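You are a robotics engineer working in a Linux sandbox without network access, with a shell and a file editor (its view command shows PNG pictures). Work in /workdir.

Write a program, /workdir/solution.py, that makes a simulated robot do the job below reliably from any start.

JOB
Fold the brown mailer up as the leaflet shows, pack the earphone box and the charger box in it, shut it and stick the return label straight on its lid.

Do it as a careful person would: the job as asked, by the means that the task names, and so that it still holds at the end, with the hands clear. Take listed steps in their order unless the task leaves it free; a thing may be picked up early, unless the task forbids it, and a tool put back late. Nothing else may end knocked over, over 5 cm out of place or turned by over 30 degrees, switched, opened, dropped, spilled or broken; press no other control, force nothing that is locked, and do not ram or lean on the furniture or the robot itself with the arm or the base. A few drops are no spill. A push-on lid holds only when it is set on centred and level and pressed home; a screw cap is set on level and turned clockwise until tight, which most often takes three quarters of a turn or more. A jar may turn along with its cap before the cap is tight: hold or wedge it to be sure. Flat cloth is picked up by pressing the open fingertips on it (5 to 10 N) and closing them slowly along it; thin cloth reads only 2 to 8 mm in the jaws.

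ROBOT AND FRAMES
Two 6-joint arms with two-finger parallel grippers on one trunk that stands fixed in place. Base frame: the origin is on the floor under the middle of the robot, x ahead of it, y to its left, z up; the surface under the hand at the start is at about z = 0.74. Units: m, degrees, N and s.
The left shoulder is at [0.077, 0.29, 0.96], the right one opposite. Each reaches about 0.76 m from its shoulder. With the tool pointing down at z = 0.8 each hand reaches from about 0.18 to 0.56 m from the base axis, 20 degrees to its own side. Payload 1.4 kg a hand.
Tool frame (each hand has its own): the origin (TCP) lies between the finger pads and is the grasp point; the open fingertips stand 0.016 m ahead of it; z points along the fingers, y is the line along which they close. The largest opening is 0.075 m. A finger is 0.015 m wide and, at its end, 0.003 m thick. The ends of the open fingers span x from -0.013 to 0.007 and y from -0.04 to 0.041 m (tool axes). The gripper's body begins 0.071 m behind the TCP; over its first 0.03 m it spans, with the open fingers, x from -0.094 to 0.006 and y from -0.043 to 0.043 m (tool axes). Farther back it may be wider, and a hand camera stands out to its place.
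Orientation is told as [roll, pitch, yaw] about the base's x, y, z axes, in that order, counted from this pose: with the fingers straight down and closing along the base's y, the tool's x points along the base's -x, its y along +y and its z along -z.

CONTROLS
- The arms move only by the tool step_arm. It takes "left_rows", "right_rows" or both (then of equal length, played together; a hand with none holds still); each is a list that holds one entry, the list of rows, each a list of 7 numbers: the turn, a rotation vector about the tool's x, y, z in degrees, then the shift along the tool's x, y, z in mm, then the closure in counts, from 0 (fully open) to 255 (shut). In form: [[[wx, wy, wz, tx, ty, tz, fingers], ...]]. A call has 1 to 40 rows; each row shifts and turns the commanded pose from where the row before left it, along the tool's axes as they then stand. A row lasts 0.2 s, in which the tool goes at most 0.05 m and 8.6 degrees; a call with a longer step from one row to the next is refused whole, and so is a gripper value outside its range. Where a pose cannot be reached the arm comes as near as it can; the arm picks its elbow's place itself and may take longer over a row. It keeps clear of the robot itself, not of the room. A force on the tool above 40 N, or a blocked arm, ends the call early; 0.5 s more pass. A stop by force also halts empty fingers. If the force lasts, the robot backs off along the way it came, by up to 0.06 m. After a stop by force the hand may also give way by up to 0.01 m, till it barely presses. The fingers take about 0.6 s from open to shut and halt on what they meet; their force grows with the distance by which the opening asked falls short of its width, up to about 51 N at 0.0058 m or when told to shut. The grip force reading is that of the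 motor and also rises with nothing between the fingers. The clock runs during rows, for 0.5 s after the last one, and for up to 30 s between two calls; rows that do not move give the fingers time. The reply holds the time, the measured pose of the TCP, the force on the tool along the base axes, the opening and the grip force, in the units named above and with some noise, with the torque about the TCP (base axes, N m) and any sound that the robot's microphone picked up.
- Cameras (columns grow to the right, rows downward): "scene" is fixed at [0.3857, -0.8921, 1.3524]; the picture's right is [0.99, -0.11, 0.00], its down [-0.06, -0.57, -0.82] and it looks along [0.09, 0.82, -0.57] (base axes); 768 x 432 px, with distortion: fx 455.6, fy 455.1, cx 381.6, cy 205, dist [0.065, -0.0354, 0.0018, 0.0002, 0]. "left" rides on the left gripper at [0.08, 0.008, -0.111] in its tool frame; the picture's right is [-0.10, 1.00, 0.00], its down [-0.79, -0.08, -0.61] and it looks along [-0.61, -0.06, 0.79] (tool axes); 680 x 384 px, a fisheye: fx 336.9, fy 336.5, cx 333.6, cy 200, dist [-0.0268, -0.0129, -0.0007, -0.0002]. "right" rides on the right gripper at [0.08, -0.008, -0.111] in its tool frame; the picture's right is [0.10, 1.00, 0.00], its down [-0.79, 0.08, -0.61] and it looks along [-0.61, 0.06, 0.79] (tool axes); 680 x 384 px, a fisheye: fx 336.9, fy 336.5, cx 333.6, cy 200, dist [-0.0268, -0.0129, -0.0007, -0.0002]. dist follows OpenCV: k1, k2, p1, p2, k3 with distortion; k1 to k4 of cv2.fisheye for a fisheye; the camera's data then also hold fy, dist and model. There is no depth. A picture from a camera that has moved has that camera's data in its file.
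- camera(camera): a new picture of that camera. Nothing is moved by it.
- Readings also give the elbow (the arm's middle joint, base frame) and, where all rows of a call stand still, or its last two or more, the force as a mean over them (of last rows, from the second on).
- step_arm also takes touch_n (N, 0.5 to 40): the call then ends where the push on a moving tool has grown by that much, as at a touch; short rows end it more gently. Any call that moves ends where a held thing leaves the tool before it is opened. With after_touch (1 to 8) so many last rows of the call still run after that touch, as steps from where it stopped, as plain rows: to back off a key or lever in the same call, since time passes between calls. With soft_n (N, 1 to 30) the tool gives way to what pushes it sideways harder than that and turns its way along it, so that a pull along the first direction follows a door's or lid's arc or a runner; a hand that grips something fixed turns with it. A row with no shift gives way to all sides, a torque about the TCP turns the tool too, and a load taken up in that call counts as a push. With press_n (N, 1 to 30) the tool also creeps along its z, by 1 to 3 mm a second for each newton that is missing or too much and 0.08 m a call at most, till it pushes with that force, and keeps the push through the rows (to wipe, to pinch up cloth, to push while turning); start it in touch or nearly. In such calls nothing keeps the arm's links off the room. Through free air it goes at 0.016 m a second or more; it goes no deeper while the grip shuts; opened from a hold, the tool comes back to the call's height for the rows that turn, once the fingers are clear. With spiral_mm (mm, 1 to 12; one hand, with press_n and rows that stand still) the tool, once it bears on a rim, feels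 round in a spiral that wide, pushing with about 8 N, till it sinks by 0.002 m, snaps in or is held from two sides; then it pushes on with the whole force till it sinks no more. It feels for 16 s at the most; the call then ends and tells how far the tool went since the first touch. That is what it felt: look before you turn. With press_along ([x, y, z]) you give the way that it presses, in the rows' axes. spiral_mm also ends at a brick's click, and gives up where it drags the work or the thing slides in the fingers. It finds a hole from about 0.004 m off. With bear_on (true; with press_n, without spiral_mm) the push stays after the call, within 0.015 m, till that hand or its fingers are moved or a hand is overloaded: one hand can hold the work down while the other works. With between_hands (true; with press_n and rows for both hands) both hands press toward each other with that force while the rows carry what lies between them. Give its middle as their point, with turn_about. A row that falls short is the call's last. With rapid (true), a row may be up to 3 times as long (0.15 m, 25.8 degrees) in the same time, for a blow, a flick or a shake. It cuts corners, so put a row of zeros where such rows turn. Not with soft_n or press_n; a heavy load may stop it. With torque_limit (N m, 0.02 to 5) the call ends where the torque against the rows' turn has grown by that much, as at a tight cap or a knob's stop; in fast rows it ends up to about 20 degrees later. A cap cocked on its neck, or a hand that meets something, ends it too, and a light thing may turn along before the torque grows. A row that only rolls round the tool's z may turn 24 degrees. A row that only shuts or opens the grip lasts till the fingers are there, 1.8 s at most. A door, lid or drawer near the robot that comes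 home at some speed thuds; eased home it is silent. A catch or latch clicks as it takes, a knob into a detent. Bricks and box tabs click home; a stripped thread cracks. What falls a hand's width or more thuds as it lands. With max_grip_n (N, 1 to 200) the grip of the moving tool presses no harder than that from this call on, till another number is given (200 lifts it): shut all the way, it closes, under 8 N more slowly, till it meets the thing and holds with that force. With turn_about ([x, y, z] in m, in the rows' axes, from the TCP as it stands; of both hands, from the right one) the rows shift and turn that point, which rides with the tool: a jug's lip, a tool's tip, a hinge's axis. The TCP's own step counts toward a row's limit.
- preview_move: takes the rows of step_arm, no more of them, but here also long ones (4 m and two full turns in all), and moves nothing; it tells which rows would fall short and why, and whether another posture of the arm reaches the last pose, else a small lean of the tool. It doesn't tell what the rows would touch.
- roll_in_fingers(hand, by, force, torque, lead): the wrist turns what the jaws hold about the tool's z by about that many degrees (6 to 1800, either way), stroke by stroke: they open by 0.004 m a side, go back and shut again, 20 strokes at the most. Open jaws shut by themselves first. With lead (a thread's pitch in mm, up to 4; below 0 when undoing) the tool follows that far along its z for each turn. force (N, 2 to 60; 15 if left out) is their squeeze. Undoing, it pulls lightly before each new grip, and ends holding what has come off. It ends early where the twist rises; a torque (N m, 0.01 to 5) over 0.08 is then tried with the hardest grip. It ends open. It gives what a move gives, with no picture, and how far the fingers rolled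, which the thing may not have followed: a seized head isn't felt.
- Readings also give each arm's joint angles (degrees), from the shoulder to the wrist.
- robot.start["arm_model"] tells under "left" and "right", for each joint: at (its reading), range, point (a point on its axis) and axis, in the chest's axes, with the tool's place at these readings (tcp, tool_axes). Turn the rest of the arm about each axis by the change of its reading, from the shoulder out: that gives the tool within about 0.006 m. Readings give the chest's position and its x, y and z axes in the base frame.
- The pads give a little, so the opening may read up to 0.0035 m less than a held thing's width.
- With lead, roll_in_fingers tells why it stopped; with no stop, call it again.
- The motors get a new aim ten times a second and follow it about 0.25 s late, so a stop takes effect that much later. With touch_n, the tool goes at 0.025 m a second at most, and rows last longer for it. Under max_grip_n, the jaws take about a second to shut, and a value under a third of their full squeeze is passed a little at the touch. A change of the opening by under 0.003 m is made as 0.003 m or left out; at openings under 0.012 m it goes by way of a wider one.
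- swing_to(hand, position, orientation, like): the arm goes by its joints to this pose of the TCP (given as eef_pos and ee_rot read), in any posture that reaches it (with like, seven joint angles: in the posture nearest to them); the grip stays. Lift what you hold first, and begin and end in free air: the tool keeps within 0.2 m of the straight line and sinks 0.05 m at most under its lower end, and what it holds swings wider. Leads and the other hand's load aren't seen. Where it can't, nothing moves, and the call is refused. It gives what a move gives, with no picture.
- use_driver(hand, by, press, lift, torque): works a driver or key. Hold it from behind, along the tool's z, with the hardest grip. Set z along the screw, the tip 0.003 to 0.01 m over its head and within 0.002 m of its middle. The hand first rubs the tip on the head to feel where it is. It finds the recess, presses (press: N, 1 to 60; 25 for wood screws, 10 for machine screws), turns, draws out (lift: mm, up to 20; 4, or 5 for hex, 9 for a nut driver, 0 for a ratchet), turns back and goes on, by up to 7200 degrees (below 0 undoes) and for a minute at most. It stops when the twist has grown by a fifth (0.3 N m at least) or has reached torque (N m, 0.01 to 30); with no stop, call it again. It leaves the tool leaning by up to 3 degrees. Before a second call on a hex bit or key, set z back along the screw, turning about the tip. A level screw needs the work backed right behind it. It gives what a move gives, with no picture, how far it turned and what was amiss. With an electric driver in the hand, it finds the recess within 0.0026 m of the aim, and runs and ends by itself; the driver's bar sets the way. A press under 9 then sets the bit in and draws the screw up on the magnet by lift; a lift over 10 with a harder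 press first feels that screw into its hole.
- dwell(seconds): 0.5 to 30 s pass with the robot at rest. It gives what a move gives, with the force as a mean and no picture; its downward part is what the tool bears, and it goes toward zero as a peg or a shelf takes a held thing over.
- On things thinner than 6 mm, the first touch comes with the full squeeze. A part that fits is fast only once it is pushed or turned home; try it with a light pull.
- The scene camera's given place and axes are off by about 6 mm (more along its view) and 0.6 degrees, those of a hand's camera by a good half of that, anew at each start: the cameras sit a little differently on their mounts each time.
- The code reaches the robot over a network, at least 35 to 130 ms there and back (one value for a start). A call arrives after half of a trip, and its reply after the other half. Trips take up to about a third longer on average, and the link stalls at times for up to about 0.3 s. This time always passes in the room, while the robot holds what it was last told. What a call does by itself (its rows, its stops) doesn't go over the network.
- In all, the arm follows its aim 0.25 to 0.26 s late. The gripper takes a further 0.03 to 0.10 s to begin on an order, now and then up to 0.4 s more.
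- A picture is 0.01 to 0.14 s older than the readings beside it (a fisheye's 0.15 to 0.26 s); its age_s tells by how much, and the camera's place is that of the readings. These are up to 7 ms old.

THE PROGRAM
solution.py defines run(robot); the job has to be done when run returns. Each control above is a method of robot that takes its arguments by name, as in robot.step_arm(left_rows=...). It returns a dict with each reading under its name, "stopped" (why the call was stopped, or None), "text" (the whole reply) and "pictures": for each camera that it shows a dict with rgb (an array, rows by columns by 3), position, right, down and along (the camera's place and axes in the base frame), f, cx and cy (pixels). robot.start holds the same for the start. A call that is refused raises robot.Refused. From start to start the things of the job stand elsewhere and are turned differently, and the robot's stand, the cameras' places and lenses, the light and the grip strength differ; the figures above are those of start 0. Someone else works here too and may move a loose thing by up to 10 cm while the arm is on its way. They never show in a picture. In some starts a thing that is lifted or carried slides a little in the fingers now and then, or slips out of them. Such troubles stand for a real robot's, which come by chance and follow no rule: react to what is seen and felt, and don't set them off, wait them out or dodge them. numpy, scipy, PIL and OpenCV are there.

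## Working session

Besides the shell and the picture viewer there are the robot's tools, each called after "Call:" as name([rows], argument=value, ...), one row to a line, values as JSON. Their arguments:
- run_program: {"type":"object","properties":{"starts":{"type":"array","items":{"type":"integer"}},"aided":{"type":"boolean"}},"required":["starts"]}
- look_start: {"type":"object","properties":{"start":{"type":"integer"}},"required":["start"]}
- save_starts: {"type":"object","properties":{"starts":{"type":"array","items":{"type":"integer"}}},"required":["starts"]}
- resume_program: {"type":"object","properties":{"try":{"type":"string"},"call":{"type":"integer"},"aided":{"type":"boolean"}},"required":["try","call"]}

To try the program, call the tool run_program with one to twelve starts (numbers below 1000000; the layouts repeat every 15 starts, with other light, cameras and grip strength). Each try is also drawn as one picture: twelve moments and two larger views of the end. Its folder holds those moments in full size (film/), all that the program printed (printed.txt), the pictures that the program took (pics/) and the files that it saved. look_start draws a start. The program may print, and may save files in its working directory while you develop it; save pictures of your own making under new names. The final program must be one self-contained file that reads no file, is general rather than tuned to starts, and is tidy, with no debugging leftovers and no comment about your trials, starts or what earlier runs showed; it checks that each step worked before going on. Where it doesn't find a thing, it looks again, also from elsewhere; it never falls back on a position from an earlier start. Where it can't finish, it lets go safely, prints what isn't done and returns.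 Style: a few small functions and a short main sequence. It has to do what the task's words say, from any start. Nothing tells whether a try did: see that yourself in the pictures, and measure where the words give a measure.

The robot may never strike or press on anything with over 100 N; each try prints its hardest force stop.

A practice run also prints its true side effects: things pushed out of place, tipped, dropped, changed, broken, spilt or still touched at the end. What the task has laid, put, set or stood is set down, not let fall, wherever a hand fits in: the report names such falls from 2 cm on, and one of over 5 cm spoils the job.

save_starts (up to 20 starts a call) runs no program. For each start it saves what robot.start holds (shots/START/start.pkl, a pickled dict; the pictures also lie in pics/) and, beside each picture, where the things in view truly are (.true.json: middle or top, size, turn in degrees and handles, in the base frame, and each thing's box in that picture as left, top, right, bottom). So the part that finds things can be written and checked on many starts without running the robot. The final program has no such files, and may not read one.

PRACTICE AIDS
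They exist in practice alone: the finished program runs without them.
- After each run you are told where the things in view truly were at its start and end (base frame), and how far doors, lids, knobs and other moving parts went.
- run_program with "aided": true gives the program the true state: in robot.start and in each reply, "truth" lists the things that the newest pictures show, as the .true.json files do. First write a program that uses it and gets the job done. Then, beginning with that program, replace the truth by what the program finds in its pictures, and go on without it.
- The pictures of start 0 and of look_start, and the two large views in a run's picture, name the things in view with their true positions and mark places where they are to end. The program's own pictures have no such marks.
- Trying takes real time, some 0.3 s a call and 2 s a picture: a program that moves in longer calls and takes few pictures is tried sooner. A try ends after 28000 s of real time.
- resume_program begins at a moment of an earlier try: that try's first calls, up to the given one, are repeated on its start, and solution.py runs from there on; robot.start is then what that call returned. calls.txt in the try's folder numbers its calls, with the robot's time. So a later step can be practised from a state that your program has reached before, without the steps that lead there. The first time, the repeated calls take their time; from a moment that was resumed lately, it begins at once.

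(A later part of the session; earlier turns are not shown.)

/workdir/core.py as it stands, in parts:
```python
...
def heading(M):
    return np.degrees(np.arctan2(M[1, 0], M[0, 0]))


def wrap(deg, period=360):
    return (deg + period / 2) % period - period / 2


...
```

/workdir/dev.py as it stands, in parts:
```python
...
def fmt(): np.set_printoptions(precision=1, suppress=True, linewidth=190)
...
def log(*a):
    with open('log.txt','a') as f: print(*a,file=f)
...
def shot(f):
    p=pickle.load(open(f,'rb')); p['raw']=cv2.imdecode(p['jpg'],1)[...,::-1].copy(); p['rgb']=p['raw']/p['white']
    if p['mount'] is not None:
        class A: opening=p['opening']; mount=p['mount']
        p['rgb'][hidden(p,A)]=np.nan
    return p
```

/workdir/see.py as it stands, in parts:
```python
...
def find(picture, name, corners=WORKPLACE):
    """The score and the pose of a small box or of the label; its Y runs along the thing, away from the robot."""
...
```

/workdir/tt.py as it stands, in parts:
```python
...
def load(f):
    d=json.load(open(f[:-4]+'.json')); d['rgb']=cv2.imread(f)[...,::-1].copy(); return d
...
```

Call:
run_program(starts=[0,110,111,112,114,116], aided=true)

```text
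start 0: the program ran to its end; ended at 92 s after 120 calls; force stops 0; side effects: none; picture: runs/073_start0/film.png
truly, at the start (base frame, m): brown mailer middle [0.409, -0.188, 0.741], turned -163.0 degrees; earphone box middle [0.379, 0.149, 0.749], turned -128.0 degrees; brown mailer inside top [0.41, -0.192, 0.743], turned -163.0 degrees; charger box middle [0.389, 0.008, 0.75], turned 146.0 degrees; return label middle [0.587, 0.131, 0.815], turned -89.0 degrees; brown mailer right front ear middle [0.273, -0.137, 0.741], turned to -0.0 degrees (shut 90.0, open 0.0); brown mailer front wall middle [0.382, -0.103, 0.741], turned to 0.0 degrees (shut 90.0, open 0.0); brown mailer right outer wall middle [0.287, -0.225, 0.741], turned to -0.0 degrees (shut 90.0, open 0.0); brown mailer right wall top middle [0.252, -0.236, 0.741], turned to -0.0 degrees (shut 90.0, open 0.0); brown mailer right inner wall middle [0.217, -0.247, 0.741], turned to -0.0 degrees (shut 90.0, open 0.0); brown mailer right back ear middle [0.324, -0.307, 0.741], turned to 0.0 degrees (shut 90.0, open 0.0); brown mailer back wall middle [0.435, -0.275, 0.741], turned to -0.0 degrees (shut 90.0, open 0.0); brown mailer left front ear middle [0.493, -0.07, 0.741], turned to -0.0 degrees (shut 90.0, open 0.0); brown mailer left outer wall middle [0.53, -0.151, 0.741], turned to -0.0 degrees (shut 90.0, open 0.0); brown mailer right lid wing middle [0.358, -0.39, 0.741], turned to 0.0 degrees (shut 90.0, open 0.0); brown mailer left wall top middle [0.565, -0.141, 0.741], turned to 0.0 degrees (shut 90.0, open 0.0)
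truly, at the end (base frame, m): brown mailer middle [0.415, -0.2, 0.742], turned -161.0 degrees; earphone box middle [0.379, 0.149, 0.749], turned -128.0 degrees; brown mailer inside top [0.417, -0.204, 0.743], turned -161.0 degrees; charger box middle [0.389, 0.008, 0.75], turned 146.0 degrees; return label middle [0.587, 0.131, 0.815], turned -89.0 degrees; brown mailer back wall middle [0.445, -0.285, 0.742], turned to -0.0 degrees (shut 90.0, open 0.0); brown mailer lid middle [0.475, -0.368, 0.742], turned to 0.0 degrees (shut 90.0, open 0.0); brown mailer right back ear middle [0.336, -0.322, 0.742], turned to 0.1 degrees (shut 90.0, open 0.0); brown mailer right lid wing middle [0.374, -0.404, 0.742], turned to 0.1 degrees (shut 90.0, open 0.0); brown mailer left back ear middle [0.553, -0.245, 0.742], turned to 0.0 degrees (shut 90.0, open 0.0); brown mailer right outer wall middle [0.296, -0.242, 0.742], turned to -0.0 degrees (shut 90.0, open 0.0); brown mailer left lid wing middle [0.575, -0.333, 0.742], turned to 0.1 degrees (shut 90.0, open 0.0); brown mailer left outer wall middle [0.535, -0.158, 0.742], turned to 0.0 degrees (shut 90.0, open 0.0); brown mailer tuck flap middle [0.503, -0.448, 0.742], turned to -0.0 degrees (shut 90.0, open 0.0); brown mailer right wall top middle [0.261, -0.255, 0.742], turned to -0.0 degrees (shut 90.0, open 0.0); brown mailer front wall middle [0.385, -0.115, 0.741], turned to 0.0 degrees (shut 90.0, open 0.0)
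truly, parts that move: brown mailer right front ear turns from 90 (shut) to 0 (open) degrees: -0 at the start, -0 to -0 on the way, 0 at the end; brown mailer front wall turns from 90 (shut) to 0 (open) degrees: 0 at the start, 0 to 0 on the way, 0 at the end; brown mailer right outer wall turns from 90 (shut) to 0 (open) degrees: -0 at the start, -0 to -0 on the way, -0 at the end; brown mailer right wall top turns from 90 (shut) to 0 (open) degrees: -0 at the start, -0 to -0 on the way, -0 at the end; brown mailer right inner wall turns from 90 (shut) to 0 (open) degrees: -0 at the start, -0 to -0 on the way, -0 at the end; brown mailer right back ear turns from 90 (shut) to 0 (open) degrees: 0 at the start, 0 to 0.1 on the way, 0.1 at the end; brown mailer back wall turns from 90 (shut) to 0 (open) degrees: -0 at the start, -0 to -0 on the way, -0 at the end; brown mailer left front ear turns from 90 (shut) to 0 (open) degrees: -0 at the start, -0 to -0 on the way, -0 at the end

start 110: the program ran to its end; ended at 80 s after 64 calls; force stops 0; side effects: none; picture: runs/073_start110/film.png
truly, at the start (base frame, m): brown mailer middle [0.533, -0.334, 0.741], turned 27.0 degrees; earphone box middle [0.476, 0.034, 0.749], turned 94.0 degrees; brown mailer inside top [0.532, -0.33, 0.743], turned 27.0 degrees; charger box middle [0.56, 0.105, 0.75], turned -70.0 degrees; return label middle [0.658, 0.105, 0.815], turned -112.0 degrees; brown mailer left lid wing middle [0.357, -0.224, 0.741], turned to 0.0 degrees (shut 90.0, open 0.0); brown mailer left back ear middle [0.391, -0.307, 0.741], turned to 0.0 degrees (shut 90.0, open 0.0); brown mailer lid middle [0.452, -0.175, 0.741], turned to -0.0 degrees (shut 90.0, open 0.0);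 brown mailer left wall top middle [0.388, -0.408, 0.741], turned to -0.0 degrees (shut 90.0, open 0.0); brown mailer left inner wall middle [0.355, -0.425, 0.741], turned to -0.0 degrees (shut 90.0, open 0.0); brown mailer left outer wall middle [0.42, -0.392, 0.741], turned to -0.0 degrees (shut 90.0, open 0.0); brown mailer tuck flap middle [0.413, -0.099, 0.741], turned to -0.0 degrees (shut 90.0, open 0.0); brown mailer back wall middle [0.492, -0.253, 0.741], turned to -0.0 degrees (shut 90.0, open 0.0); brown mailer left front ear middle [0.471, -0.465, 0.741], turned to -0.0 degrees (shut 90.0, open 0.0); brown mailer right lid wing middle [0.547, -0.126, 0.741], turned to 0.0 degrees (shut 90.0, open 0.0); brown mailer right back ear middle [0.595, -0.202, 0.741], turned to 0.0 degrees (shut 90.0, open 0.0)
truly, at the end (base frame, m): brown mailer middle [0.535, -0.332, 0.742], turned 27.0 degrees; earphone box middle [0.476, 0.034, 0.749], turned 94.0 degrees; brown mailer inside top [0.533, -0.329, 0.743], turned 27.0 degrees; charger box middle [0.56, 0.105, 0.75], turned -70.0 degrees; return label middle [0.658, 0.105, 0.815], turned -112.0 degrees; brown mailer left back ear middle [0.392, -0.306, 0.742], turned to 0.1 degrees (shut 90.0, open 0.0); brown mailer left outer wall middle [0.422, -0.39, 0.742], turned to 0.0 degrees (shut 90.0, open 0.0); brown mailer back wall middle [0.494, -0.252, 0.741], turned to -0.0 degrees (shut 90.0, open 0.0); brown mailer left wall top middle [0.389, -0.407, 0.742], turned to -0.0 degrees (shut 90.0, open 0.0); brown mailer left lid wing middle [0.359, -0.222, 0.742], turned to 0.1 degrees (shut 90.0, open 0.0); brown mailer left inner wall middle [0.357, -0.423, 0.742], turned to -0.0 degrees (shut 90.0, open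 0.0); brown mailer lid middle [0.454, -0.173, 0.742], turned to 0.0 degrees (shut 90.0, open 0.0); brown mailer left front ear middle [0.473, -0.464, 0.742], turned to 0.1 degrees (shut 90.0, open 0.0); brown mailer front wall middle [0.576, -0.412, 0.742], turned to -0.0 degrees (shut 90.0, open 0.0); brown mailer right back ear middle [0.597, -0.201, 0.742], turned to 0.0 degrees (shut 90.0, open 0.0); brown mailer right outer wall middle [0.648, -0.275, 0.742], turned to 0.0 degrees (shut 90.0, open 0.0)
truly, parts that move: brown mailer left lid wing turns from 90 (shut) to 0 (open) degrees: 0 at the start, 0 to 0.1 on the way, 0.1 at the end; brown mailer left back ear turns from 90 (shut) to 0 (open) degrees: 0 at the start, 0 to 0.1 on the way, 0.1 at the end; brown mailer lid turns from 90 (shut) to 0 (open) degrees: -0 at the start, -0 to -0 on the way, 0 at the end; brown mailer left wall top turns from 90 (shut) to 0 (open) degrees: -0 at the start, -0 to -0 on the way, -0 at the end; brown mailer left inner wall turns from 90 (shut) to 0 (open) degrees: -0 at the start, -0 to -0 on the way, -0 at the end; brown mailer left outer wall turns from 90 (shut) to 0 (open) degrees: -0 at the start, -0 to -0 on the way, 0 at the end; brown mailer tuck flap turns from 90 (shut) to 0 (open) degrees: -0 at the start, -0 to -0 on the way, -0 at the end; brown mailer back wall turns from 90 (shut) to 0 (open) degrees: -0 at the start, -0 to -0 on the way, -0 at the end

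start 111: the program ran to its end; ended at 89 s after 74 calls; force stops 0; side effects: none; picture: runs/073_start111/film.png
truly, at the start (base frame, m): brown mailer middle [0.508, -0.089, 0.741], turned 97.0 degrees; earphone box middle [0.27, 0.118, 0.749], turned -70.0 degrees; brown mailer inside top [0.504, -0.089, 0.743], turned 97.0 degrees; charger box middle [0.336, 0.248, 0.75], turned 39.0 degrees; return label middle [0.543, 0.187, 0.815], turned -68.0 degrees; brown mailer tuck flap middle [0.247, -0.119, 0.741], turned to -0.0 degrees (shut 90.0, open 0.0); brown mailer right inner wall middle [0.485, 0.11, 0.741], turned to 0.0 degrees (shut 90.0, open 0.0); brown mailer lid middle [0.331, -0.11, 0.741], turned to -0.0 degrees (shut 90.0, open 0.0); brown mailer right lid wing middle [0.318, -0.003, 0.741], turned to 0.0 degrees (shut 90.0, open 0.0); label feeder middle [0.581, 0.202, 0.777], turned -68.0 degrees; brown mailer right wall top middle [0.489, 0.074, 0.741], turned to 0.0 degrees (shut 90.0, open 0.0); brown mailer right back ear middle [0.407, 0.015, 0.741], turned to 0.0 degrees (shut 90.0, open 0.0); brown mailer left lid wing middle [0.343, -0.216, 0.741], turned to 0.0 degrees (shut 90.0, open 0.0); brown mailer back wall middle [0.418, -0.099, 0.741], turned to -0.0 degrees (shut 90.0, open 0.0); brown mailer right outer wall middle [0.493, 0.037, 0.741], turned to -0.0 degrees (shut 90.0, open 0.0); green day flag middle [0.582, 0.393, 0.77], turned -90.0 degrees
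truly, at the end (base frame, m): brown mailer middle [0.518, -0.103, 0.741], turned 100.0 degrees; earphone box middle [0.27, 0.118, 0.749], turned -70.0 degrees; brown mailer inside top [0.514, -0.103, 0.743], turned 100.0 degrees; charger box middle [0.336, 0.248, 0.75], turned 39.0 degrees; return label middle [0.543, 0.187, 0.815], turned -68.0 degrees; brown mailer back wall middle [0.429, -0.118, 0.741], turned to 0.0 degrees (shut 90.0, open 0.0); brown mailer left back ear middle [0.449, -0.231, 0.742], turned to 0.1 degrees (shut 90.0, open 0.0); brown mailer left outer wall middle [0.539, -0.228, 0.742], turned to 0.0 degrees (shut 90.0, open 0.0); brown mailer lid middle [0.342, -0.132, 0.742], turned to 0.0 degrees (shut 90.0, open 0.0); brown mailer left lid wing middle [0.36, -0.237, 0.742], turned to 0.1 degrees (shut 90.0, open 0.0); brown mailer left wall top middle [0.545, -0.264, 0.742], turned to -0.0 degrees (shut 90.0, open 0.0); brown mailer right back ear middle [0.411, -0.004, 0.742], turned to 0.0 degrees (shut 90.0, open 0.0); brown mailer front wall middle [0.606, -0.088, 0.742], turned to 0.0 degrees (shut 90.0, open 0.0); brown mailer left inner wall middle [0.551, -0.3, 0.742], turned to -0.0 degrees (shut 90.0, open 0.0); brown mailer left front ear middle [0.624, -0.202, 0.742], turned to 0.0 degrees (shut 90.0, open 0.0); brown mailer right outer wall middle [0.497, 0.023, 0.742], turned to 0.0 degrees (shut 90.0, open 0.0)
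truly, parts that move: brown mailer tuck flap turns from 90 (shut) to 0 (open) degrees: -0 at the start, -0 to -0 on the way, 0 at the end; brown mailer right inner wall turns from 90 (shut) to 0 (open) degrees: 0 at the start, 0 to 0 on the way, 0 at the end; brown mailer lid turns from 90 (shut) to 0 (open) degrees: -0 at the start, -0 to 0.1 on the way, 0 at the end; brown mailer right lid wing turns from 90 (shut) to 0 (open) degrees: 0 at the start, 0 to 0 on the way, 0 at the end; brown mailer right wall top turns from 90 (shut) to 0 (open) degrees: 0 at the start, 0 to 0 on the way, 0 at the end; brown mailer right back ear turns from 90 (shut) to 0 (open) degrees: 0 at the start, 0 to 0 on the way, 0 at the end; brown mailer left lid wing turns from 90 (shut) to 0 (open) degrees: 0 at the start, 0 to 0.1 on the way, 0.1 at the end; brown mailer back wall turns from 90 (shut) to 0 (open) degrees: -0 at the start, -0 to -0 on the way, 0 at the end

start 112: the program ran to its end; ended at 80 s after 67 calls; force stops 0; side effects: none; picture: runs/073_start112/film.png
truly, at the start (base frame, m): brown mailer middle [0.441, -0.231, 0.741], turned -48.0 degrees; earphone box middle [0.361, 0.089, 0.749], turned -93.0 degrees; brown mailer inside top [0.444, -0.228, 0.743], turned -48.0 degrees; charger box middle [0.452, 0.084, 0.75], turned 148.0 degrees; return label middle [0.624, 0.099, 0.815], turned -120.0 degrees; brown mailer left front ear middle [0.298, -0.204, 0.741], turned to -0.0 degrees (shut 90.0, open 0.0); brown mailer left wall top middle [0.331, -0.109, 0.741], turned to -0.0 degrees (shut 90.0, open 0.0); brown mailer left outer wall middle [0.356, -0.136, 0.741], turned to -0.0 degrees (shut 90.0, open 0.0); brown mailer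 left inner wall middle [0.307, -0.082, 0.741], turned to 0.0 degrees (shut 90.0, open 0.0); brown mailer left back ear middle [0.43, -0.086, 0.741], turned to 0.0 degrees (shut 90.0, open 0.0); brown mailer front wall middle [0.374, -0.291, 0.741], turned to 0.0 degrees (shut 90.0, open 0.0); brown mailer back wall middle [0.508, -0.17, 0.741], turned to -0.0 degrees (shut 90.0, open 0.0); brown mailer left lid wing middle [0.502, -0.032, 0.741], turned to 0.0 degrees (shut 90.0, open 0.0); brown mailer right front ear middle [0.451, -0.376, 0.741], turned to -0.0 degrees (shut 90.0, open 0.0); purple day flag middle [0.682, 0.417, 0.77], turned -90.0 degrees; brown mailer lid middle [0.573, -0.112, 0.741], turned to -0.0 degrees (shut 90.0, open 0.0)
truly, at the end (base frame, m): brown mailer middle [0.438, -0.231, 0.742], turned -49.0 degrees; earphone box middle [0.361, 0.089, 0.749], turned -93.0 degrees; brown mailer inside top [0.441, -0.228, 0.743], turned -49.0 degrees; charger box middle [0.452, 0.084, 0.75], turned 148.0 degrees; return label middle [0.624, 0.099, 0.815], turned -120.0 degrees; brown mailer front wall middle [0.371, -0.29, 0.742], turned to 0.1 degrees (shut 90.0, open 0.0); brown mailer back wall middle [0.506, -0.172, 0.742], turned to -0.0 degrees (shut 90.0, open 0.0); brown mailer right outer wall middle [0.522, -0.327, 0.742], turned to 0.0 degrees (shut 90.0, open 0.0); brown mailer right front ear middle [0.447, -0.376, 0.742], turned to 0.0 degrees (shut 90.0, open 0.0); brown mailer right back ear middle [0.581, -0.259, 0.742], turned to 0.0 degrees (shut 90.0, open 0.0); brown mailer left outer wall middle [0.355, -0.135, 0.742], turned to 0.0 degrees (shut 90.0, open 0.0); brown mailer right wall top middle [0.546, -0.354, 0.742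], turned to -0.0 degrees (shut 90.0, open 0.0); brown mailer left front ear middle [0.296, -0.202, 0.742], turned to 0.0 degrees (shut 90.0, open 0.0); brown mailer left back ear middle [0.429, -0.086, 0.742], turned to 0.0 degrees (shut 90.0, open 0.0); brown mailer lid middle [0.573, -0.114, 0.742], turned to -0.0 degrees (shut 90.0, open 0.0); brown mailer left wall top middle [0.331, -0.107, 0.742], turned to -0.0 degrees (shut 90.0, open 0.0)
truly, parts that move: brown mailer left front ear turns from 90 (shut) to 0 (open) degrees: -0 at the start, -0 to -0 on the way, 0 at the end; brown mailer left wall top turns from 90 (shut) to 0 (open) degrees: -0 at the start, -0 to -0 on the way, -0 at the end; brown mailer left outer wall turns from 90 (shut) to 0 (open) degrees: -0 at the start, -0 to -0 on the way, 0 at the end; brown mailer left inner wall turns from 90 (shut) to 0 (open) degrees: 0 at the start, 0 to 0 on the way, 0 at the end; brown mailer left back ear turns from 90 (shut) to 0 (open) degrees: 0 at the start, 0 to 0 on the way, 0 at the end; brown mailer front wall turns from 90 (shut) to 0 (open) degrees: 0 at the start, 0 to 0.1 on the way, 0.1 at the end; brown mailer back wall turns from 90 (shut) to 0 (open) degrees: -0 at the start, -0 to -0 on the way, -0 at the end; brown mailer left lid wing turns from 90 (shut) to 0 (open) degrees: 0 at the start, 0 to 0 on the way, 0 at the end

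start 114: the program ran to its end; ended at 99 s after 80 calls; force stops 0; side effects: none; picture: runs/073_start114/film.png
truly, at the start (base frame, m): brown mailer middle [0.342, -0.126, 0.741], turned -66.0 degrees; earphone box middle [0.225, 0.214, 0.749], turned -97.0 degrees; brown mailer inside top [0.345, -0.125, 0.743], turned -66.0 degrees; charger box middle [0.412, 0.144, 0.75], turned -121.0 degrees; return label middle [0.518, 0.157, 0.815], turned -102.0 degrees; brown mailer right outer wall middle [0.394, -0.242, 0.741], turned to -0.0 degrees (shut 90.0, open 0.0); brown mailer front wall middle [0.26, -0.163, 0.741], turned to 0.0 degrees (shut 90.0, open 0.0); brown mailer back wall middle [0.424, -0.089, 0.741], turned to -0.0 degrees (shut 90.0, open 0.0); brown mailer right front ear middle [0.308, -0.268, 0.741], turned to -0.0 degrees (shut 90.0, open 0.0); brown mailer right back ear middle [0.47, -0.194, 0.741], turned to 0.0 degrees (shut 90.0, open 0.0); brown mailer right wall top middle [0.409, -0.275, 0.741], turned to 0.0 degrees (shut 90.0, open 0.0); brown mailer right inner wall middle [0.424, -0.308, 0.741], turned to 0.0 degrees (shut 90.0, open 0.0); brown mailer left outer wall middle [0.289, -0.011, 0.741], turned to -0.0 degrees (shut 90.0, open 0.0); brown mailer left front ear middle [0.213, -0.058, 0.741], turned to -0.0 degrees (shut 90.0, open 0.0); brown mailer left back ear middle [0.375, 0.015, 0.741], turned to 0.0 degrees (shut 90.0, open 0.0); brown mailer lid middle [0.504, -0.052, 0.741], turned to -0.0 degrees (shut 90.0, open 0.0)
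truly, at the end (base frame, m): brown mailer middle [0.342, -0.129, 0.742], turned -65.0 degrees; earphone box middle [0.225, 0.214, 0.749], turned -97.0 degrees; brown mailer inside top [0.345, -0.128, 0.743], turned -65.0 degrees; charger box middle [0.412, 0.144, 0.75], turned -121.0 degrees; return label middle [0.518, 0.157, 0.815], turned -102.0 degrees; brown mailer back wall middle [0.423, -0.091, 0.741], turned to -0.0 degrees (shut 90.0, open 0.0); brown mailer right outer wall middle [0.396, -0.244, 0.742], turned to 0.0 degrees (shut 90.0, open 0.0); brown mailer right back ear middle [0.471, -0.195, 0.742], turned to 0.0 degrees (shut 90.0, open 0.0); brown mailer right wall top middle [0.412, -0.277, 0.742], turned to -0.0 degrees (shut 90.0, open 0.0); brown mailer front wall middle [0.261, -0.168, 0.742], turned to 0.0 degrees (shut 90.0, open 0.0); brown mailer right front ear middle [0.311, -0.271, 0.742], turned to 0.0 degrees (shut 90.0, open 0.0); brown mailer right inner wall middle [0.427, -0.31, 0.742], turned to -0.0 degrees (shut 90.0, open 0.0); brown mailer right lid wing middle [0.549, -0.15, 0.742], turned to 0.0 degrees (shut 90.0, open 0.0); brown mailer lid middle [0.503, -0.053, 0.742], turned to 0.0 degrees (shut 90.0, open 0.0); brown mailer left back ear middle [0.373, 0.013, 0.742], turned to 0.0 degrees (shut 90.0, open 0.0); brown mailer left outer wall middle [0.287, -0.014, 0.742], turned to -0.0 degrees (shut 90.0, open 0.0)
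truly, parts that move: brown mailer right outer wall turns from 90 (shut) to 0 (open) degrees: -0 at the start, -0 to -0 on the way, 0 at the end; brown mailer front wall turns from 90 (shut) to 0 (open) degrees: 0 at the start, 0 to 0 on the way, 0 at the end; brown mailer back wall turns from 90 (shut) to 0 (open) degrees: -0 at the start, -0 to -0 on the way, -0 at the end; brown mailer right front ear turns from 90 (shut) to 0 (open) degrees: -0 at the start, -0 to -0 on the way, 0 at the end; brown mailer right back ear turns from 90 (shut) to 0 (open) degrees: 0 at the start, 0 to 0 on the way, 0 at the end; brown mailer right wall top turns from 90 (shut) to 0 (open) degrees: 0 at the start, 0 to 0 on the way, -0 at the end; brown mailer right inner wall turns from 90 (shut) to 0 (open) degrees: 0 at the start, 0 to 0 on the way, -0 at the end; brown mailer left outer wall turns from 90 (shut) to 0 (open) degrees: -0 at the start, -0 to -0 on the way, -0 at the end

start 116: the program ran to its end; ended at 78 s after 64 calls; force stops 0; side effects: none; picture: runs/073_start116/film.png
truly, at the start (base frame, m): brown mailer middle [0.47, -0.292, 0.741], turned -104.0 degrees; earphone box middle [0.393, -0.038, 0.749], turned 127.0 degrees; brown mailer inside top [0.474, -0.293, 0.743], turned -104.0 degrees; charger box middle [0.489, 0.068, 0.75], turned -168.0 degrees; return label middle [0.656, -0.058, 0.815], turned -83.0 degrees; brown mailer front wall middle [0.383, -0.271, 0.741], turned to 0.0 degrees (shut 90.0, open 0.0); brown mailer right front ear middle [0.356, -0.383, 0.741], turned to -0.0 degrees (shut 90.0, open 0.0); brown mailer right outer wall middle [0.44, -0.416, 0.741], turned to -0.0 degrees (shut 90.0, open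 0.0); brown mailer right wall top middle [0.431, -0.451, 0.741], turned to 0.0 degrees (shut 90.0, open 0.0); brown mailer left front ear middle [0.411, -0.159, 0.741], turned to -0.0 degrees (shut 90.0, open 0.0); brown mailer right inner wall middle [0.422, -0.487, 0.741], turned to 0.0 degrees (shut 90.0, open 0.0); brown mailer right back ear middle [0.529, -0.425, 0.741], turned to 0.0 degrees (shut 90.0, open 0.0); brown mailer back wall middle [0.558, -0.314, 0.741], turned to -0.0 degrees (shut 90.0, open 0.0); brown mailer left outer wall middle [0.5, -0.169, 0.741], turned to -0.0 degrees (shut 90.0, open 0.0); brown mailer left wall top middle [0.509, -0.133, 0.741], turned to 0.0 degrees (shut 90.0, open 0.0); brown mailer left back ear middle [0.584, -0.202, 0.741], turned to 0.0 degrees (shut 90.0, open 0.0)
truly, at the end (base frame, m): brown mailer middle [0.481, -0.324, 0.742], turned -97.0 degrees; earphone box middle [0.393, -0.038, 0.749], turned 127.0 degrees; brown mailer inside top [0.485, -0.325, 0.743], turned -97.0 degrees; charger box middle [0.489, 0.068, 0.75], turned -168.0 degrees; return label middle [0.656, -0.058, 0.815], turned -83.0 degrees; brown mailer front wall middle [0.392, -0.313, 0.742], turned to 0.1 degrees (shut 90.0, open 0.0); brown mailer right front ear middle [0.378, -0.427, 0.742], turned to 0.0 degrees (shut 90.0, open 0.0); brown mailer right outer wall middle [0.465, -0.45, 0.742], turned to 0.0 degrees (shut 90.0, open 0.0); brown mailer back wall middle [0.571, -0.336, 0.742], turned to -0.0 degrees (shut 90.0, open 0.0); brown mailer left front ear middle [0.408, -0.199, 0.742], turned to 0.1 degrees (shut 90.0, open 0.0); brown mailer left outer wall middle [0.497, -0.198, 0.742], turned to 0.0 degrees (shut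 90.0, open 0.0); brown mailer right wall top middle [0.46, -0.487, 0.742], turned to 0.0 degrees (shut 90.0, open 0.0); brown mailer right back ear middle [0.554, -0.45, 0.742], turned to 0.0 degrees (shut 90.0, open 0.0); brown mailer left back ear middle [0.584, -0.221, 0.742], turned to 0.0 degrees (shut 90.0, open 0.0); brown mailer left wall top middle [0.502, -0.162, 0.742], turned to 0.0 degrees (shut 90.0, open 0.0); brown mailer right inner wall middle [0.455, -0.523, 0.742], turned to -0.0 degrees (shut 90.0, open 0.0)
truly, parts that move: brown mailer front wall turns from 90 (shut) to 0 (open) degrees: 0 at the start, 0 to 0.1 on the way, 0.1 at the end; brown mailer right front ear turns from 90 (shut) to 0 (open) degrees: -0 at the start, -0 to -0 on the way, 0 at the end; brown mailer right outer wall turns from 90 (shut) to 0 (open) degrees: -0 at the start, -0 to -0 on the way, 0 at the end; brown mailer right wall top turns from 90 (shut) to 0 (open) degrees: 0 at the start, 0 to 0 on the way, 0 at the end; brown mailer left front ear turns from 90 (shut) to 0 (open) degrees: -0 at the start, -0 to 0.1 on the way, 0.1 at the end; brown mailer right inner wall turns from 90 (shut) to 0 (open) degrees: 0 at the start, 0 to 0 on the way, -0 at the end; brown mailer right back ear turns from 90 (shut) to 0 (open) degrees: 0 at the start, 0 to 0 on the way, 0 at the end; brown mailer back wall turns from 90 (shut) to 0 (open) degrees: -0 at the start, -0 to -0 on the way, -0 at the end
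```

```bash
cd /workdir; cat runs/073_start0/log.txt | cut -c1-220; for i in 110 111 112 114 116; do echo == $i; grep -v "^sight\|^around" runs/073_start$i/log.txt | cut -c1-200; grep sight runs/073_start$i/log.txt | sed 's/.*(//; s/np.float64//g' | cut -c1-4 | tr '\n' ' '; echo; done
```

```text
nat -0.3 ['0.267B', '0.267B', '0.207B', '0.217B', '0.228B', '0.214B']
nat -0.15 ['0.267B', '0.267B', '0.171B', '0.171B', '0.171B', 'every row is in reach']
nat 0 ['0.266B', '0.266B', '0.171B', '0.171B', '0.171B', 'every row is in reach']
yaw90 -0.3 ['0.193B', '0.208B', '0.226B', '0.226B', '0.209B', '0.191B']
yaw90 -0.15 ['0.193B', '0.208B', '0.226B', '0.226B', '0.209B', 'every row is in reach']
yaw90 0 ['0.193B', '0.208B', '0.226B', '0.226B', '0.208B', 'every row is in reach']
pitch25 -0.3 ['0.229B', '0.305B', '0.310B', '0.292B', '0.261B', '0.273B']
pitch25 -0.15 ['0.230B', '0.306B', '0.308B', '0.292B', '0.176B', 'every row is in reach']
pitch25 0 ['0.234B', '0.304B', '0.309B', '0.291B', '0.176B', '0.129B']
blank 0.9073639 [ 0.4 -0.2] -164.00000000000003 true [ 409. -188.] -163.0
sight right (70, -20, 170, 0, 20, 10) (211, np.float64(0.9634703196347032))
sight right (10, -10, 110, -20, 25, 0) (206, np.float64(0.9493087557603687))
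sight right (130, 20, 110, 0, 10, -20) (164, np.float64(0.9060773480662984))
sight right (150, 0, 110, 0, 0, 35) (179, np.float64(0.8647342995169082))
sight right (130, 130, 120, 0, 25, 30) (161, np.float64(0.9583333333333334))
sight right (110, 60, 110, 90, 0, 0) (108, np.float64(0.6585365853658537))
sight right (50, -30, 110, 90, 20, 25) (116, np.float64(0.6783625730994152))
skip (90, 40, 170, 90, 60, 0)
sight right (120, 0, 130, 45, 10, 0) (195, np.float64(0.7707509881422925))
sight left (70, -20, 170, 0, 20, 10) (214, np.float64(0.9861751152073732))
skip (10, -10, 110, -20, 25, 0)
skip (130, 20, 110, 0, 10, -20)
sight left (150, 0, 110, 0, 0, 35) (200, np.float64(0.9523809523809523))
sight left (130, 130, 120, 0, 25, 30) (155, np.float64(1.0))
skip (110, 60, 110, 90, 0, 0)
skip (50, -30, 110, 90, 20, 25)
sight left (90, 40, 170, 90, 60, 0) (148, np.float64(0.8131868131868132))
skip (120, 0, 130, 45, 10, 0)
res [2.9 2.6 2.1 0.8 1.5 0.8] [ 405.7 -196.9] -164.09389644001774 true [ 409. -188.] -163.0
[ 0.9 -0.1 -1.  -1.1  0.4 -0.2] [-4.4 -1.9  2. ] [6.3 2.4 7.2]
[-1.3 -0.2 -0.9  1.  -0.5 -3.4] [ 0.9  2.2 -1.9] [4.4 0.8 3.3]
around 97
around 100
around 103
look 107 right True 148 0.90 moved [0.3 0.  1. ] box [ 405.5 -197. ] -164.0 true [ 409. -188.] -163.0 
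down     108 r tip [18.2 67.2  0.5] goal [15.5 67.   4.1] F [-0.3  1.8 13.3] op 74.7
slid     109 r tip [31.6 72.5  2.2] goal [10.6 91.4  4.1] F [ 1.7 -4.9 12.4] op 74.5
aim-q [-0.6  2.9  0.  -6.6  2.  -2.4] from force [-1.   2.5  0.5 -8.2  2.8 -1.8]
target [ 383.5 -230.2] -134.09389644001772
look 112 right False 19 0.10 moved [-0.1  0.1 -0. ] box [ 383.5 -230.2] -134.1 true [ 412. -193.] -162.0 
look 115 right False 11 0.08 moved [-0.   0.3 -0.3] box [ 383.5 -230.2] -134.1 true [ 412. -193.] -162.0 
down     116 r tip [24.4 55.   0.6] goal [21.8 57.4  4.1] F [-0.1  0.9 12.6] op 75.0
slid     117 r tip [38.3 49.7  3.1] goal [30.  81.   4.1] F [-0.5 -5.1 10.4] op 74.7
aim-q [-0.8  2.9 -0.1 -7.3  2.1 -2.4] from force [-0.9  1.9  0.1 -8.3  2.4 -2. ]
target [ 370.9 -272.8] -104.09389644001773
look 120 right False 9 0.05 moved [-0.   0.2 -0. ] box [ 370.9 -272.8] -104.1 true [ 415. -200.] -161.0 
cpu 8.480849534
== 110
blank 0.8725576 [ 0.5 -0.3] 28.0 true [ 533. -334.] 27.0
skip (90, 40, 170, 90, 60, 0)
skip (70, -20, 170, 0, 20, 10)
skip (10, -10, 110, -20, 25, 0)
skip (130, 20, 110, 0, 10, -20)
skip (110, 60, 110, 90, 0, 0)
skip (50, -30, 110, 90, 20, 25)
skip (120, 0, 130, 45, 10, 0)
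res [1.4 1.5 2.  0.8 1.5 0.8] [ 539.  -334.9] 27.182450312656613 true [ 533. -334.] 27.0
[-0.7 -0.5 -0.3 -2.  -0.9  1.5] [-5.6  4.3  3.6] [1.9 0.8 3.3]
[-0.9 -0.2 -1.6 -1.  -1.7 -0.6] [ 4.4  1.4 -7.5] [6.2 1.5 6.8]
look 51 right True 142 0.84 moved [-0.9 -0.3  0.5] box [ 538.8 -334.5] 27.3 true [ 533. -334.] 27.0 
down     52 r tip [-79.   67.2   1.3] goal [-77.5  66.8   3.6] F [-1.1 -2.  13.8] op 74.8
slid     53 r tip [-86.7  84.    3.8] goal [-67.8  84.8   3.6] F [-3.1 -0.9 10.8] op 74.5
aim-q [ 0.5  2.5  1.1 -6.   0.6  2.4] from force [ 0.5  2.5  0.7 -5.   0.7  1.5]
target [ 513.7 -360.3] -2.8175496873433836
look 56 right False 18 0.14 moved [ 0.2  0.1 -0. ] box [ 513.7 -360.3] -2.8 true [ 534. -333.] 27.0 
look 59 right False 14 0.08 moved [-0.1 -0.  -0.1] box [ 513.7 -360.3] -2.8 true [ 534. -333.] 27.0 
down     60 r tip [-77.5  24.    1.6] goal [-75.8  26.4   3.6] F [-1.4 -0.9 12.6] op 74.8
slid     61 r tip [-92.7  36.2   3.8] goal [-76.6  47.1   3.6] F [-2.  -3.2 12.9] op 74.5
aim-q [ 0.4  2.4  1.4 -6.4 -0.1  2.2] from force [ 0.8  3.1  1.1 -5.2 -0.1  1.8]
target [ 489.  -372.4] -32.81754968734338
look 64 right False 12 0.08 moved [-0.   0.2 -0. ] box [ 489.  -372.4] -32.8 true [ 535. -332.] 27.0 
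cpu 7.4774031149999995
0.98 0.84 0.88 0.87 0.95 0.78 0.69 0.81 0.95 1.0) 0.95 
== 111
blank 0.9410764 [ 0.5 -0.1] 96.00000000000001 true [508. -89.] 97.0
skip (130, 20, 110, 0, 10, -20)
skip (110, 60, 110, 90, 0, 0)
skip (50, -30, 110, 90, 20, 25)
res [2.6 2.3 1.7 1.5 1.1 0.8] [505.3 -97. ] 95.57330223761744 true [508. -89.] 97.0
[ 1.7 -0.3 -1.2 -1.   2.9  2.3] [1.  3.9 1. ] [1.6 1.5 3.9]
[-1.3 -1.1  0.2  0.3 -1.4 -3.6] [-5.1  0.6  3.6] [3.3 3.2 8.8]
look 61 right True 88 0.86 moved [-0.7 -0.3 -1.1] box [503.7 -96.2] 96.0 true [508. -89.] 97.0 
down     62 r tip [-19.8  69.6   0.7] goal [-19.5  66.7   2.4] F [-1.5 -0.5 14.6] op 74.7
slid     63 r tip [-31.4  78.5   2.2] goal [-45.4  55.9   2.3] F [ 3.9  4.8 12.4] op 74.7
aim-q [-1.2  3.8  0.4 -5.6  4.1 -2.4] from force [-1.5  2.9  0.6 -9.4  4.7 -1.6]
target [496.2 -92.8] 125.57330223761744
look 66 right False 7 0.04 moved [ 0.   0.  -0.1] box [496.2 -92.8] 125.6 true [513. -95.] 98.0 
look 69 right False 8 0.08 moved [0.1 0.  0. ] box [496.2 -92.8] 125.6 true [513. -95.] 98.0 
down     70 r tip [-6.6 78.7  0.5] goal [-7.9 75.   2.4] F [ 0.7  3.3 13.1] op 74.7
slid     71 r tip [-8.4 93.   2.4] goal [-35.3  79.8   2.3] F [ 5.   1.3 11.5] op 74.7
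aim-q [-1.1  3.5  0.6 -6.3  4.5 -2.5] from force [-1.2  2.7  0.6 -8.2  3.9 -1.6]
target [476.2 -96.4] 155.57330223761744
look 74 right False 11 0.06 moved [-0.1 -0.1 -0. ] box [476.2 -96.4] 155.6 true [ 518. -103.] 100.0 
cpu 9.420879834
0.97 0.95 0.91 0.95 0.95 0.97 0.96 1.0) 0.93 0.98 0.95 0.94 0.99 1.0) 0.91 
== 112
blank 0.91261077 [ 0.4 -0.2] -48.000000000000036 true [ 441. -231.] -48.0
skip (90, 40, 170, 90, 60, 0)
skip (10, -10, 110, -20, 25, 0)
skip (130, 20, 110, 0, 10, -20)
skip (110, 60, 110, 90, 0, 0)
skip (50, -30, 110, 90, 20, 25)
skip (120, 0, 130, 45, 10, 0)
res [2.  2.4 3.  1.6 0.8 0.8] [ 431.2 -229.3] -47.696721571818955 true [ 441. -231.] -48.0
[-0.9 -0.5 -0.4  2.5 -0.5 -0.9] [-2.5 -5.8  2.5] [0.6 0.9 3.1]
[-0.1 -1.   0.3  0.7 -0.6 -0.7] [ 1.8 -4.7 -6.5] [0.2 0.1 0.4]
look 54 right True 161 0.93 moved [ 1.5 -2.6 -0.8] box [ 430.5 -227.1] -47.6 true [ 441. -231.] -48.0 
down     55 r tip [-4.1 13.4  0.7] goal [-2.  13.8  3.1] F [ 0.1 -0.1 13.9] op 74.8
slid     56 r tip [ 9.8 16.9  2.1] goal [-2.4  5.1  3.1] F [ 1.   1.5 10.9] op 74.8
aim-q [-0.3  2.8  2.   1.2  0.9  0.5] from force [-0.1  3.1  1.9  0.4  0.1  0.4]
target [ 419.4 -226.3] -77.69672157181897
look 59 right False 13 0.07 moved [-0.4 -0.2  0.7] box [ 419.4 -226.3] -77.7 true [ 439. -231.] -49.0 
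look 62 right False 4 0.03 moved [-0.1 -0.2  0. ] box [ 419.4 -226.3] -77.7 true [ 439. -231.] -49.0 
down     63 r tip [12.2 15.   0.7] goal [13.6 17.2  3.1] F [ 0.7  0.6 11.8] op 74.8
slid     64 r tip [21.2 25.4  2.2] goal [15.4 10.5  3.1] F [0.6 3.4 9.2] op 74.8
aim-q [-0.3  2.6  2.4  0.5  0.5  0.8] from force [ 0.   2.9  2.1  2.6 -0.2  0.2]
target [ 420.6 -220.5] -107.69672157181895
look 67 right False 11 0.06 moved [-0.2 -0.1 -0. ] box [ 420.6 -220.5] -107.7 true [ 438. -231.] -49.0 
cpu 7.968179731
0.99 0.91 0.98 0.97 0.98 0.78 0.64 0.72 0.96 0.94 0.94 0.84 
== 114
blank 0.83865833 [ 0.3 -0.1] -64.0 true [ 342. -126.] -66.0
skip (110, 60, 110, 90, 0, 0)
res [3.1 2.1 3.4 2.  1.9 1.4] [ 349.1 -126.2] -65.52391020903677 true [ 342. -126.] -66.0
[ 0.6 -0.1 -1.7 -1.3  2.8  3.9] [-4.   1.2  6.6] [ 7.4  5.  12.2]
[ 0.4 -0.9 -0.5 -2.3  0.6 -1.1] [ 1.2 -2.   1.4] [3.  0.8 3.2]
look 67 right True 137 0.85 moved [ 3.2 -1.3 -1.7] box [ 348.5 -123.9] -65.4 true [ 342. -126.] -66.0 
down     68 r tip [17.9 29.1  0.9] goal [17.1 31.8  2. ] F [ 2.8 -0.9 13.9] op 74.7
slid     69 r tip [31.8 39.3  3.4] goal [26.6 17.3  2.1] F [ 0.2  3.5 11.6] op 74.7
aim-q [-0.3  2.5  2.1  1.2  1.5  0.6] from force [-0.   3.1  2.2  1.9  1.2 -0.2]
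target [ 344.8 -120.6] -95.52391020903676
look 72 right False 6 0.03 moved [-0.1  0.1  0. ] box [ 344.8 -120.6] -95.5 true [ 341. -126.] -66.0 
look 75 right False 13 0.07 moved [ 0.5 -0.9 -0.9] box [ 344.8 -120.6] -95.5 true [ 341. -126.] -66.0 
down     76 r tip [25.6 37.5  0.8] goal [21.5 41.6  2. ] F [ 2.6 -1.6 16.8] op 74.7
slid     77 r tip [35.5 36.5  1.9] goal [42.6 55.   2. ] F [-2.5 -3.8 11.6] op 74.7
aim-q [-0.7  2.9  0.7 -6.3  4.  -2.2] from force [-0.9  2.3  0.4 -7.9  3.1 -1.6]
target [ 349.1 -166.2] -65.52391020903677
look 80 right True 200 0.93 moved [ 31.9 -16.1   0.6] box [ 350.1 -131.9] -64.8 true [ 342. -129.] -65.0 
cpu 11.640120568
0.98 0.91 0.93 0.96 0.96 0.95 0.94 0.98 0.97 0.97 0.95 0.92 0.96 0.99 0.95 1.0) 0.93 
== 116
blank 0.90890294 [ 0.5 -0.3] -104.0 true [ 470. -292.] -104.0
skip (90, 40, 170, 90, 60, 0)
skip (70, -20, 170, 0, 20, 10)
skip (10, -10, 110, -20, 25, 0)
skip (130, 20, 110, 0, 10, -20)
skip (110, 60, 110, 90, 0, 0)
skip (50, -30, 110, 90, 20, 25)
skip (120, 0, 130, 45, 10, 0)
res [1.4 2.  1.2 0.8 1.8 0.5] [ 469.  -282.4] -102.80661701909847 true [ 470. -292.] -104.0
[-1.6 -1.5  1.1  1.1 -0.8 -2.4] [1.3 2.1 1.7] [7.1 2.  3.1]
[ 0.3 -1.1  0.3 -1.3 -1.9  1.9] [ 3.8 -2.3 -6.7] [7.  1.4 7.2]
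look 51 right True 155 0.92 moved [ 1.6 -0.7 -0.1] box [ 469.5 -280.9] -102.7 true [ 470. -292.] -104.0 
down     52 r tip [ 37.5 -24.3   0.8] goal [ 38.  -22.1   3. ] F [-0.4  1.3 14.2] op 75.1
slid     53 r tip [ 67.6 -25.    4.9] goal [89.8 10.7  3. ] F [-4.  -5.5 12.7] op 74.7
aim-q [-1.5  3.4  0.2 -9.6  3.3 -2.7] from force [ -1.1   2.6   0.  -12.4   2.6  -2.4]
target [ 470.  -328.2] -72.80661701909848
look 56 right False 9 0.04 moved [0.1 0.1 0.2] box [ 470.  -328.2] -72.8 true [ 480. -324.] -97.0 
look 59 right False 3 0.02 moved [-0.4 -0.1 -0.2] box [ 470.  -328.2] -72.8 true [ 480. -324.] -97.0 
down     60 r tip [ -8.4 -32.3   1. ] goal [ -4.1 -30.7   3. ] F [-1.  -0.3 13.1] op 74.7
slid     61 r tip [-23.1 -34.7   1.8] goal [-24.6 -23.9   3.1] F [ 1.9 -0.9 10.7] op 74.7
aim-q [ 0.4  2.5  1.1 -4.4  0.7  1.6] from force [ 0.5  2.9  1.4 -1.7  0.9  0.9]
target [ 469.  -322.4] -102.80661701909847
look 64 right True 191 0.99 moved [  7.8 -11.2  -0.3] box [ 481.6 -312.7] -96.5 true [ 481. -324.] -97.0 
cpu 7.642682305
0.99 0.91 0.92 0.85 0.96 0.93 0.96 0.97 0.96 1.0) 1.0) 
```

```bash
cd /workdir; for d in runs/07[23]*; do echo $d $(ls --time-style=+%T -l $d/shot_*.pkl | awk '{print $6}' | sed -n '1p;$p') $(stat -c %y $d/film.png | cut -c12-19); done; python3 - <<'E'
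import pickle,glob,os,time
by={}
for f in glob.glob('/workdir/state/*.pkl'):
    s=pickle.load(open(f,'rb')); by.setdefault(round(float(s.white['left'][0]),1),[]).append((os.path.getmtime(f),s.calls,f.split('/')[-1].split('_')[0]))
for k,v in by.items():
    v.sort(); print(k,[(time.strftime('%M:%S',time.gmtime(t)),c,r) for t,c,r in v[::len(v)//5]+v[-1:]])
E
```

```text
runs/073_start0 15:46:31 15:49:26 00:00:00
runs/073_start110 15:46:50 15:49:27 00:00:00
runs/073_start111 15:46:02 15:49:14 00:00:00
runs/073_start112 15:46:06 15:48:56 00:00:00
runs/073_start114 15:46:53 15:50:17 00:00:00
runs/073_start116 15:46:02 15:48:50 00:00:00
90.9 [('46:01', 1, '2.0'), ('46:35', 16, '17.0'), ('47:17', 31, '35.8'), ('47:52', 46, '53.1'), ('48:25', 60, '69.4'), ('49:12', 73, '88.7'), ('49:12', 73, '88.7')]
125.5 [('46:03', 1, '1.7'), ('47:02', 69, '23.1'), ('47:32', 82, '40.5'), ('48:06', 95, '58.3'), ('48:40', 108, '74.5'), ('49:24', 119, '92.2'), ('49:24', 119, '92.2')]
124.6 [('46:00', 1, '2.1'), ('46:33', 15, '15.8'), ('47:06', 28, '32.0'), ('47:35', 40, '47.7'), ('48:15', 53, '64.9'), ('48:48', 63, '78.3')]
120.0 [('46:05', 1, '1.6'), ('46:36', 15, '14.4'), ('47:10', 28, '30.6'), ('47:33', 40, '43.2'), ('48:07', 53, '60.6'), ('48:53', 65, '79.0'), ('48:54', 66, '79.8')]
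137.2 [('46:48', 1, '1.1'), ('47:17', 15, '14.9'), ('47:47', 28, '31.9'), ('48:16', 40, '47.6'), ('48:53', 53, '65.2'), ('49:25', 63, '79.9')]
111.9 [('46:51', 1, '1.6'), ('47:29', 18, '20.5'), ('48:09', 34, '40.9'), ('48:46', 50, '58.4'), ('49:32', 66, '79.3'), ('50:15', 79, '98.5')]
```

```bash
cd /workdir
cat > t7.py <<'E'
from dev import *
fmt(); ims=[]
for d in sorted(glob.glob('runs/073*')):
    row=[]
    for n in [int(l.split()[1]) for l in open(d+'/log.txt') if l.startswith('around')]:
        p=shot(d+'/shot_%04d.pkl'%n); row.append(cv2.resize((np.nan_to_num(p['rgb'][...,::-1])*150).clip(0,255).astype(np.uint8),None,fx=.72,fy=.72,interpolation=cv2.INTER_AREA))
        out=[]
        for name,tn in (('earphone box',)*2,('charger box',)*2,('label','return label')):
            sc,F=find(p,name); t=p['truth'].get(tn)
            out.append('%.2f '%sc+('%s %.0f'%((F[:2,3]-t['centre'][:2])*1000,wrap(heading(F)-t['yaw']-90*(name!='label'),180)) if t else 'unseen'))
        print(d[-4:],n,' | '.join(out))
    ims.append(np.hstack(row))
cv2.imwrite('pics/a.png',np.vstack(ims))
E
python3 t7.py
```

```text
art0 97 0.94 [ 6. -3.] -1 | 0.49 [ 0. -3.] -3 | 0.58 [ 2. -8.] -1
art0 100 0.42 [ 5. -2.] 0 | 0.44 [0. 0.] -2 | 0.68 [ 3. -6.] -1
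art0 103 0.90 [2. 2.] 1 | 0.39 [-1.  6.] -2 | 0.62 [-1. -2.] -1
t110 41 0.58 [ 9. -1.] 4 | 0.44 [10.  2.] 13 | 0.46 [-171.   65.] 24
t110 44 0.94 [8. 1.] 2 | 0.48 [9. 3.] 11 | 0.79 [6. 3.] 0
t110 47 0.27 [8. 5.] 0 | 0.51 [8. 4.] 6 | 0.71 [10.  1.] 0
t111 51 0.88 [ 3. -3.] -2 | 0.57 [ 7. -2.] 1 | 0.65 [ 7. -9.] -4
t111 54 0.19 [ 368. -131.] 61 | 0.38 [273. 228.] 41 | 0.57 [ 5. -6.] -2
t111 57 0.87 [0. 3.] -1 | 0.57 [2. 1.] 2 | 0.63 [ 2. -4.] -2
t112 44 0.94 [-9.  3.] 1 | 0.51 [-9.  4.] 6 | 0.50 [-307.   72.] 32
t112 47 0.20 [276. 179.] -81 | 0.56 [-9.  5.] 1 | 0.54 [-11.   7.] 1
t112 50 0.91 [-12.   9.] 0 | 0.39 [-16.  10.] 1 | 0.60 [-14.  10.] 0
t114 57 0.32 [12.  2.] 1 | 0.54 [9. 2.] 0 | 0.65 [11.  3.] 0
t114 60 0.20 [419.  38.] -77 | 0.55 [10.  4.] 0 | 0.60 [10.  4.] 0
t114 63 0.95 [8. 4.] -2 | 0.51 [9. 4.] 9 | 0.56 [8. 4.] 0
t116 41 0.95 [-4. 11.] 1 | 0.55 [-7. 12.] 1 | 0.44 [-337.  196.] -6
t116 44 0.87 [-4. 14.] 1 | 0.58 [-7. 15.] -4 | 0.42 [ 208. -312.] -55
t116 47 0.88 [-9. 19.] 0 | 0.34 [-9. 16.] 6 | 0.55 [177. -10.] -45
```

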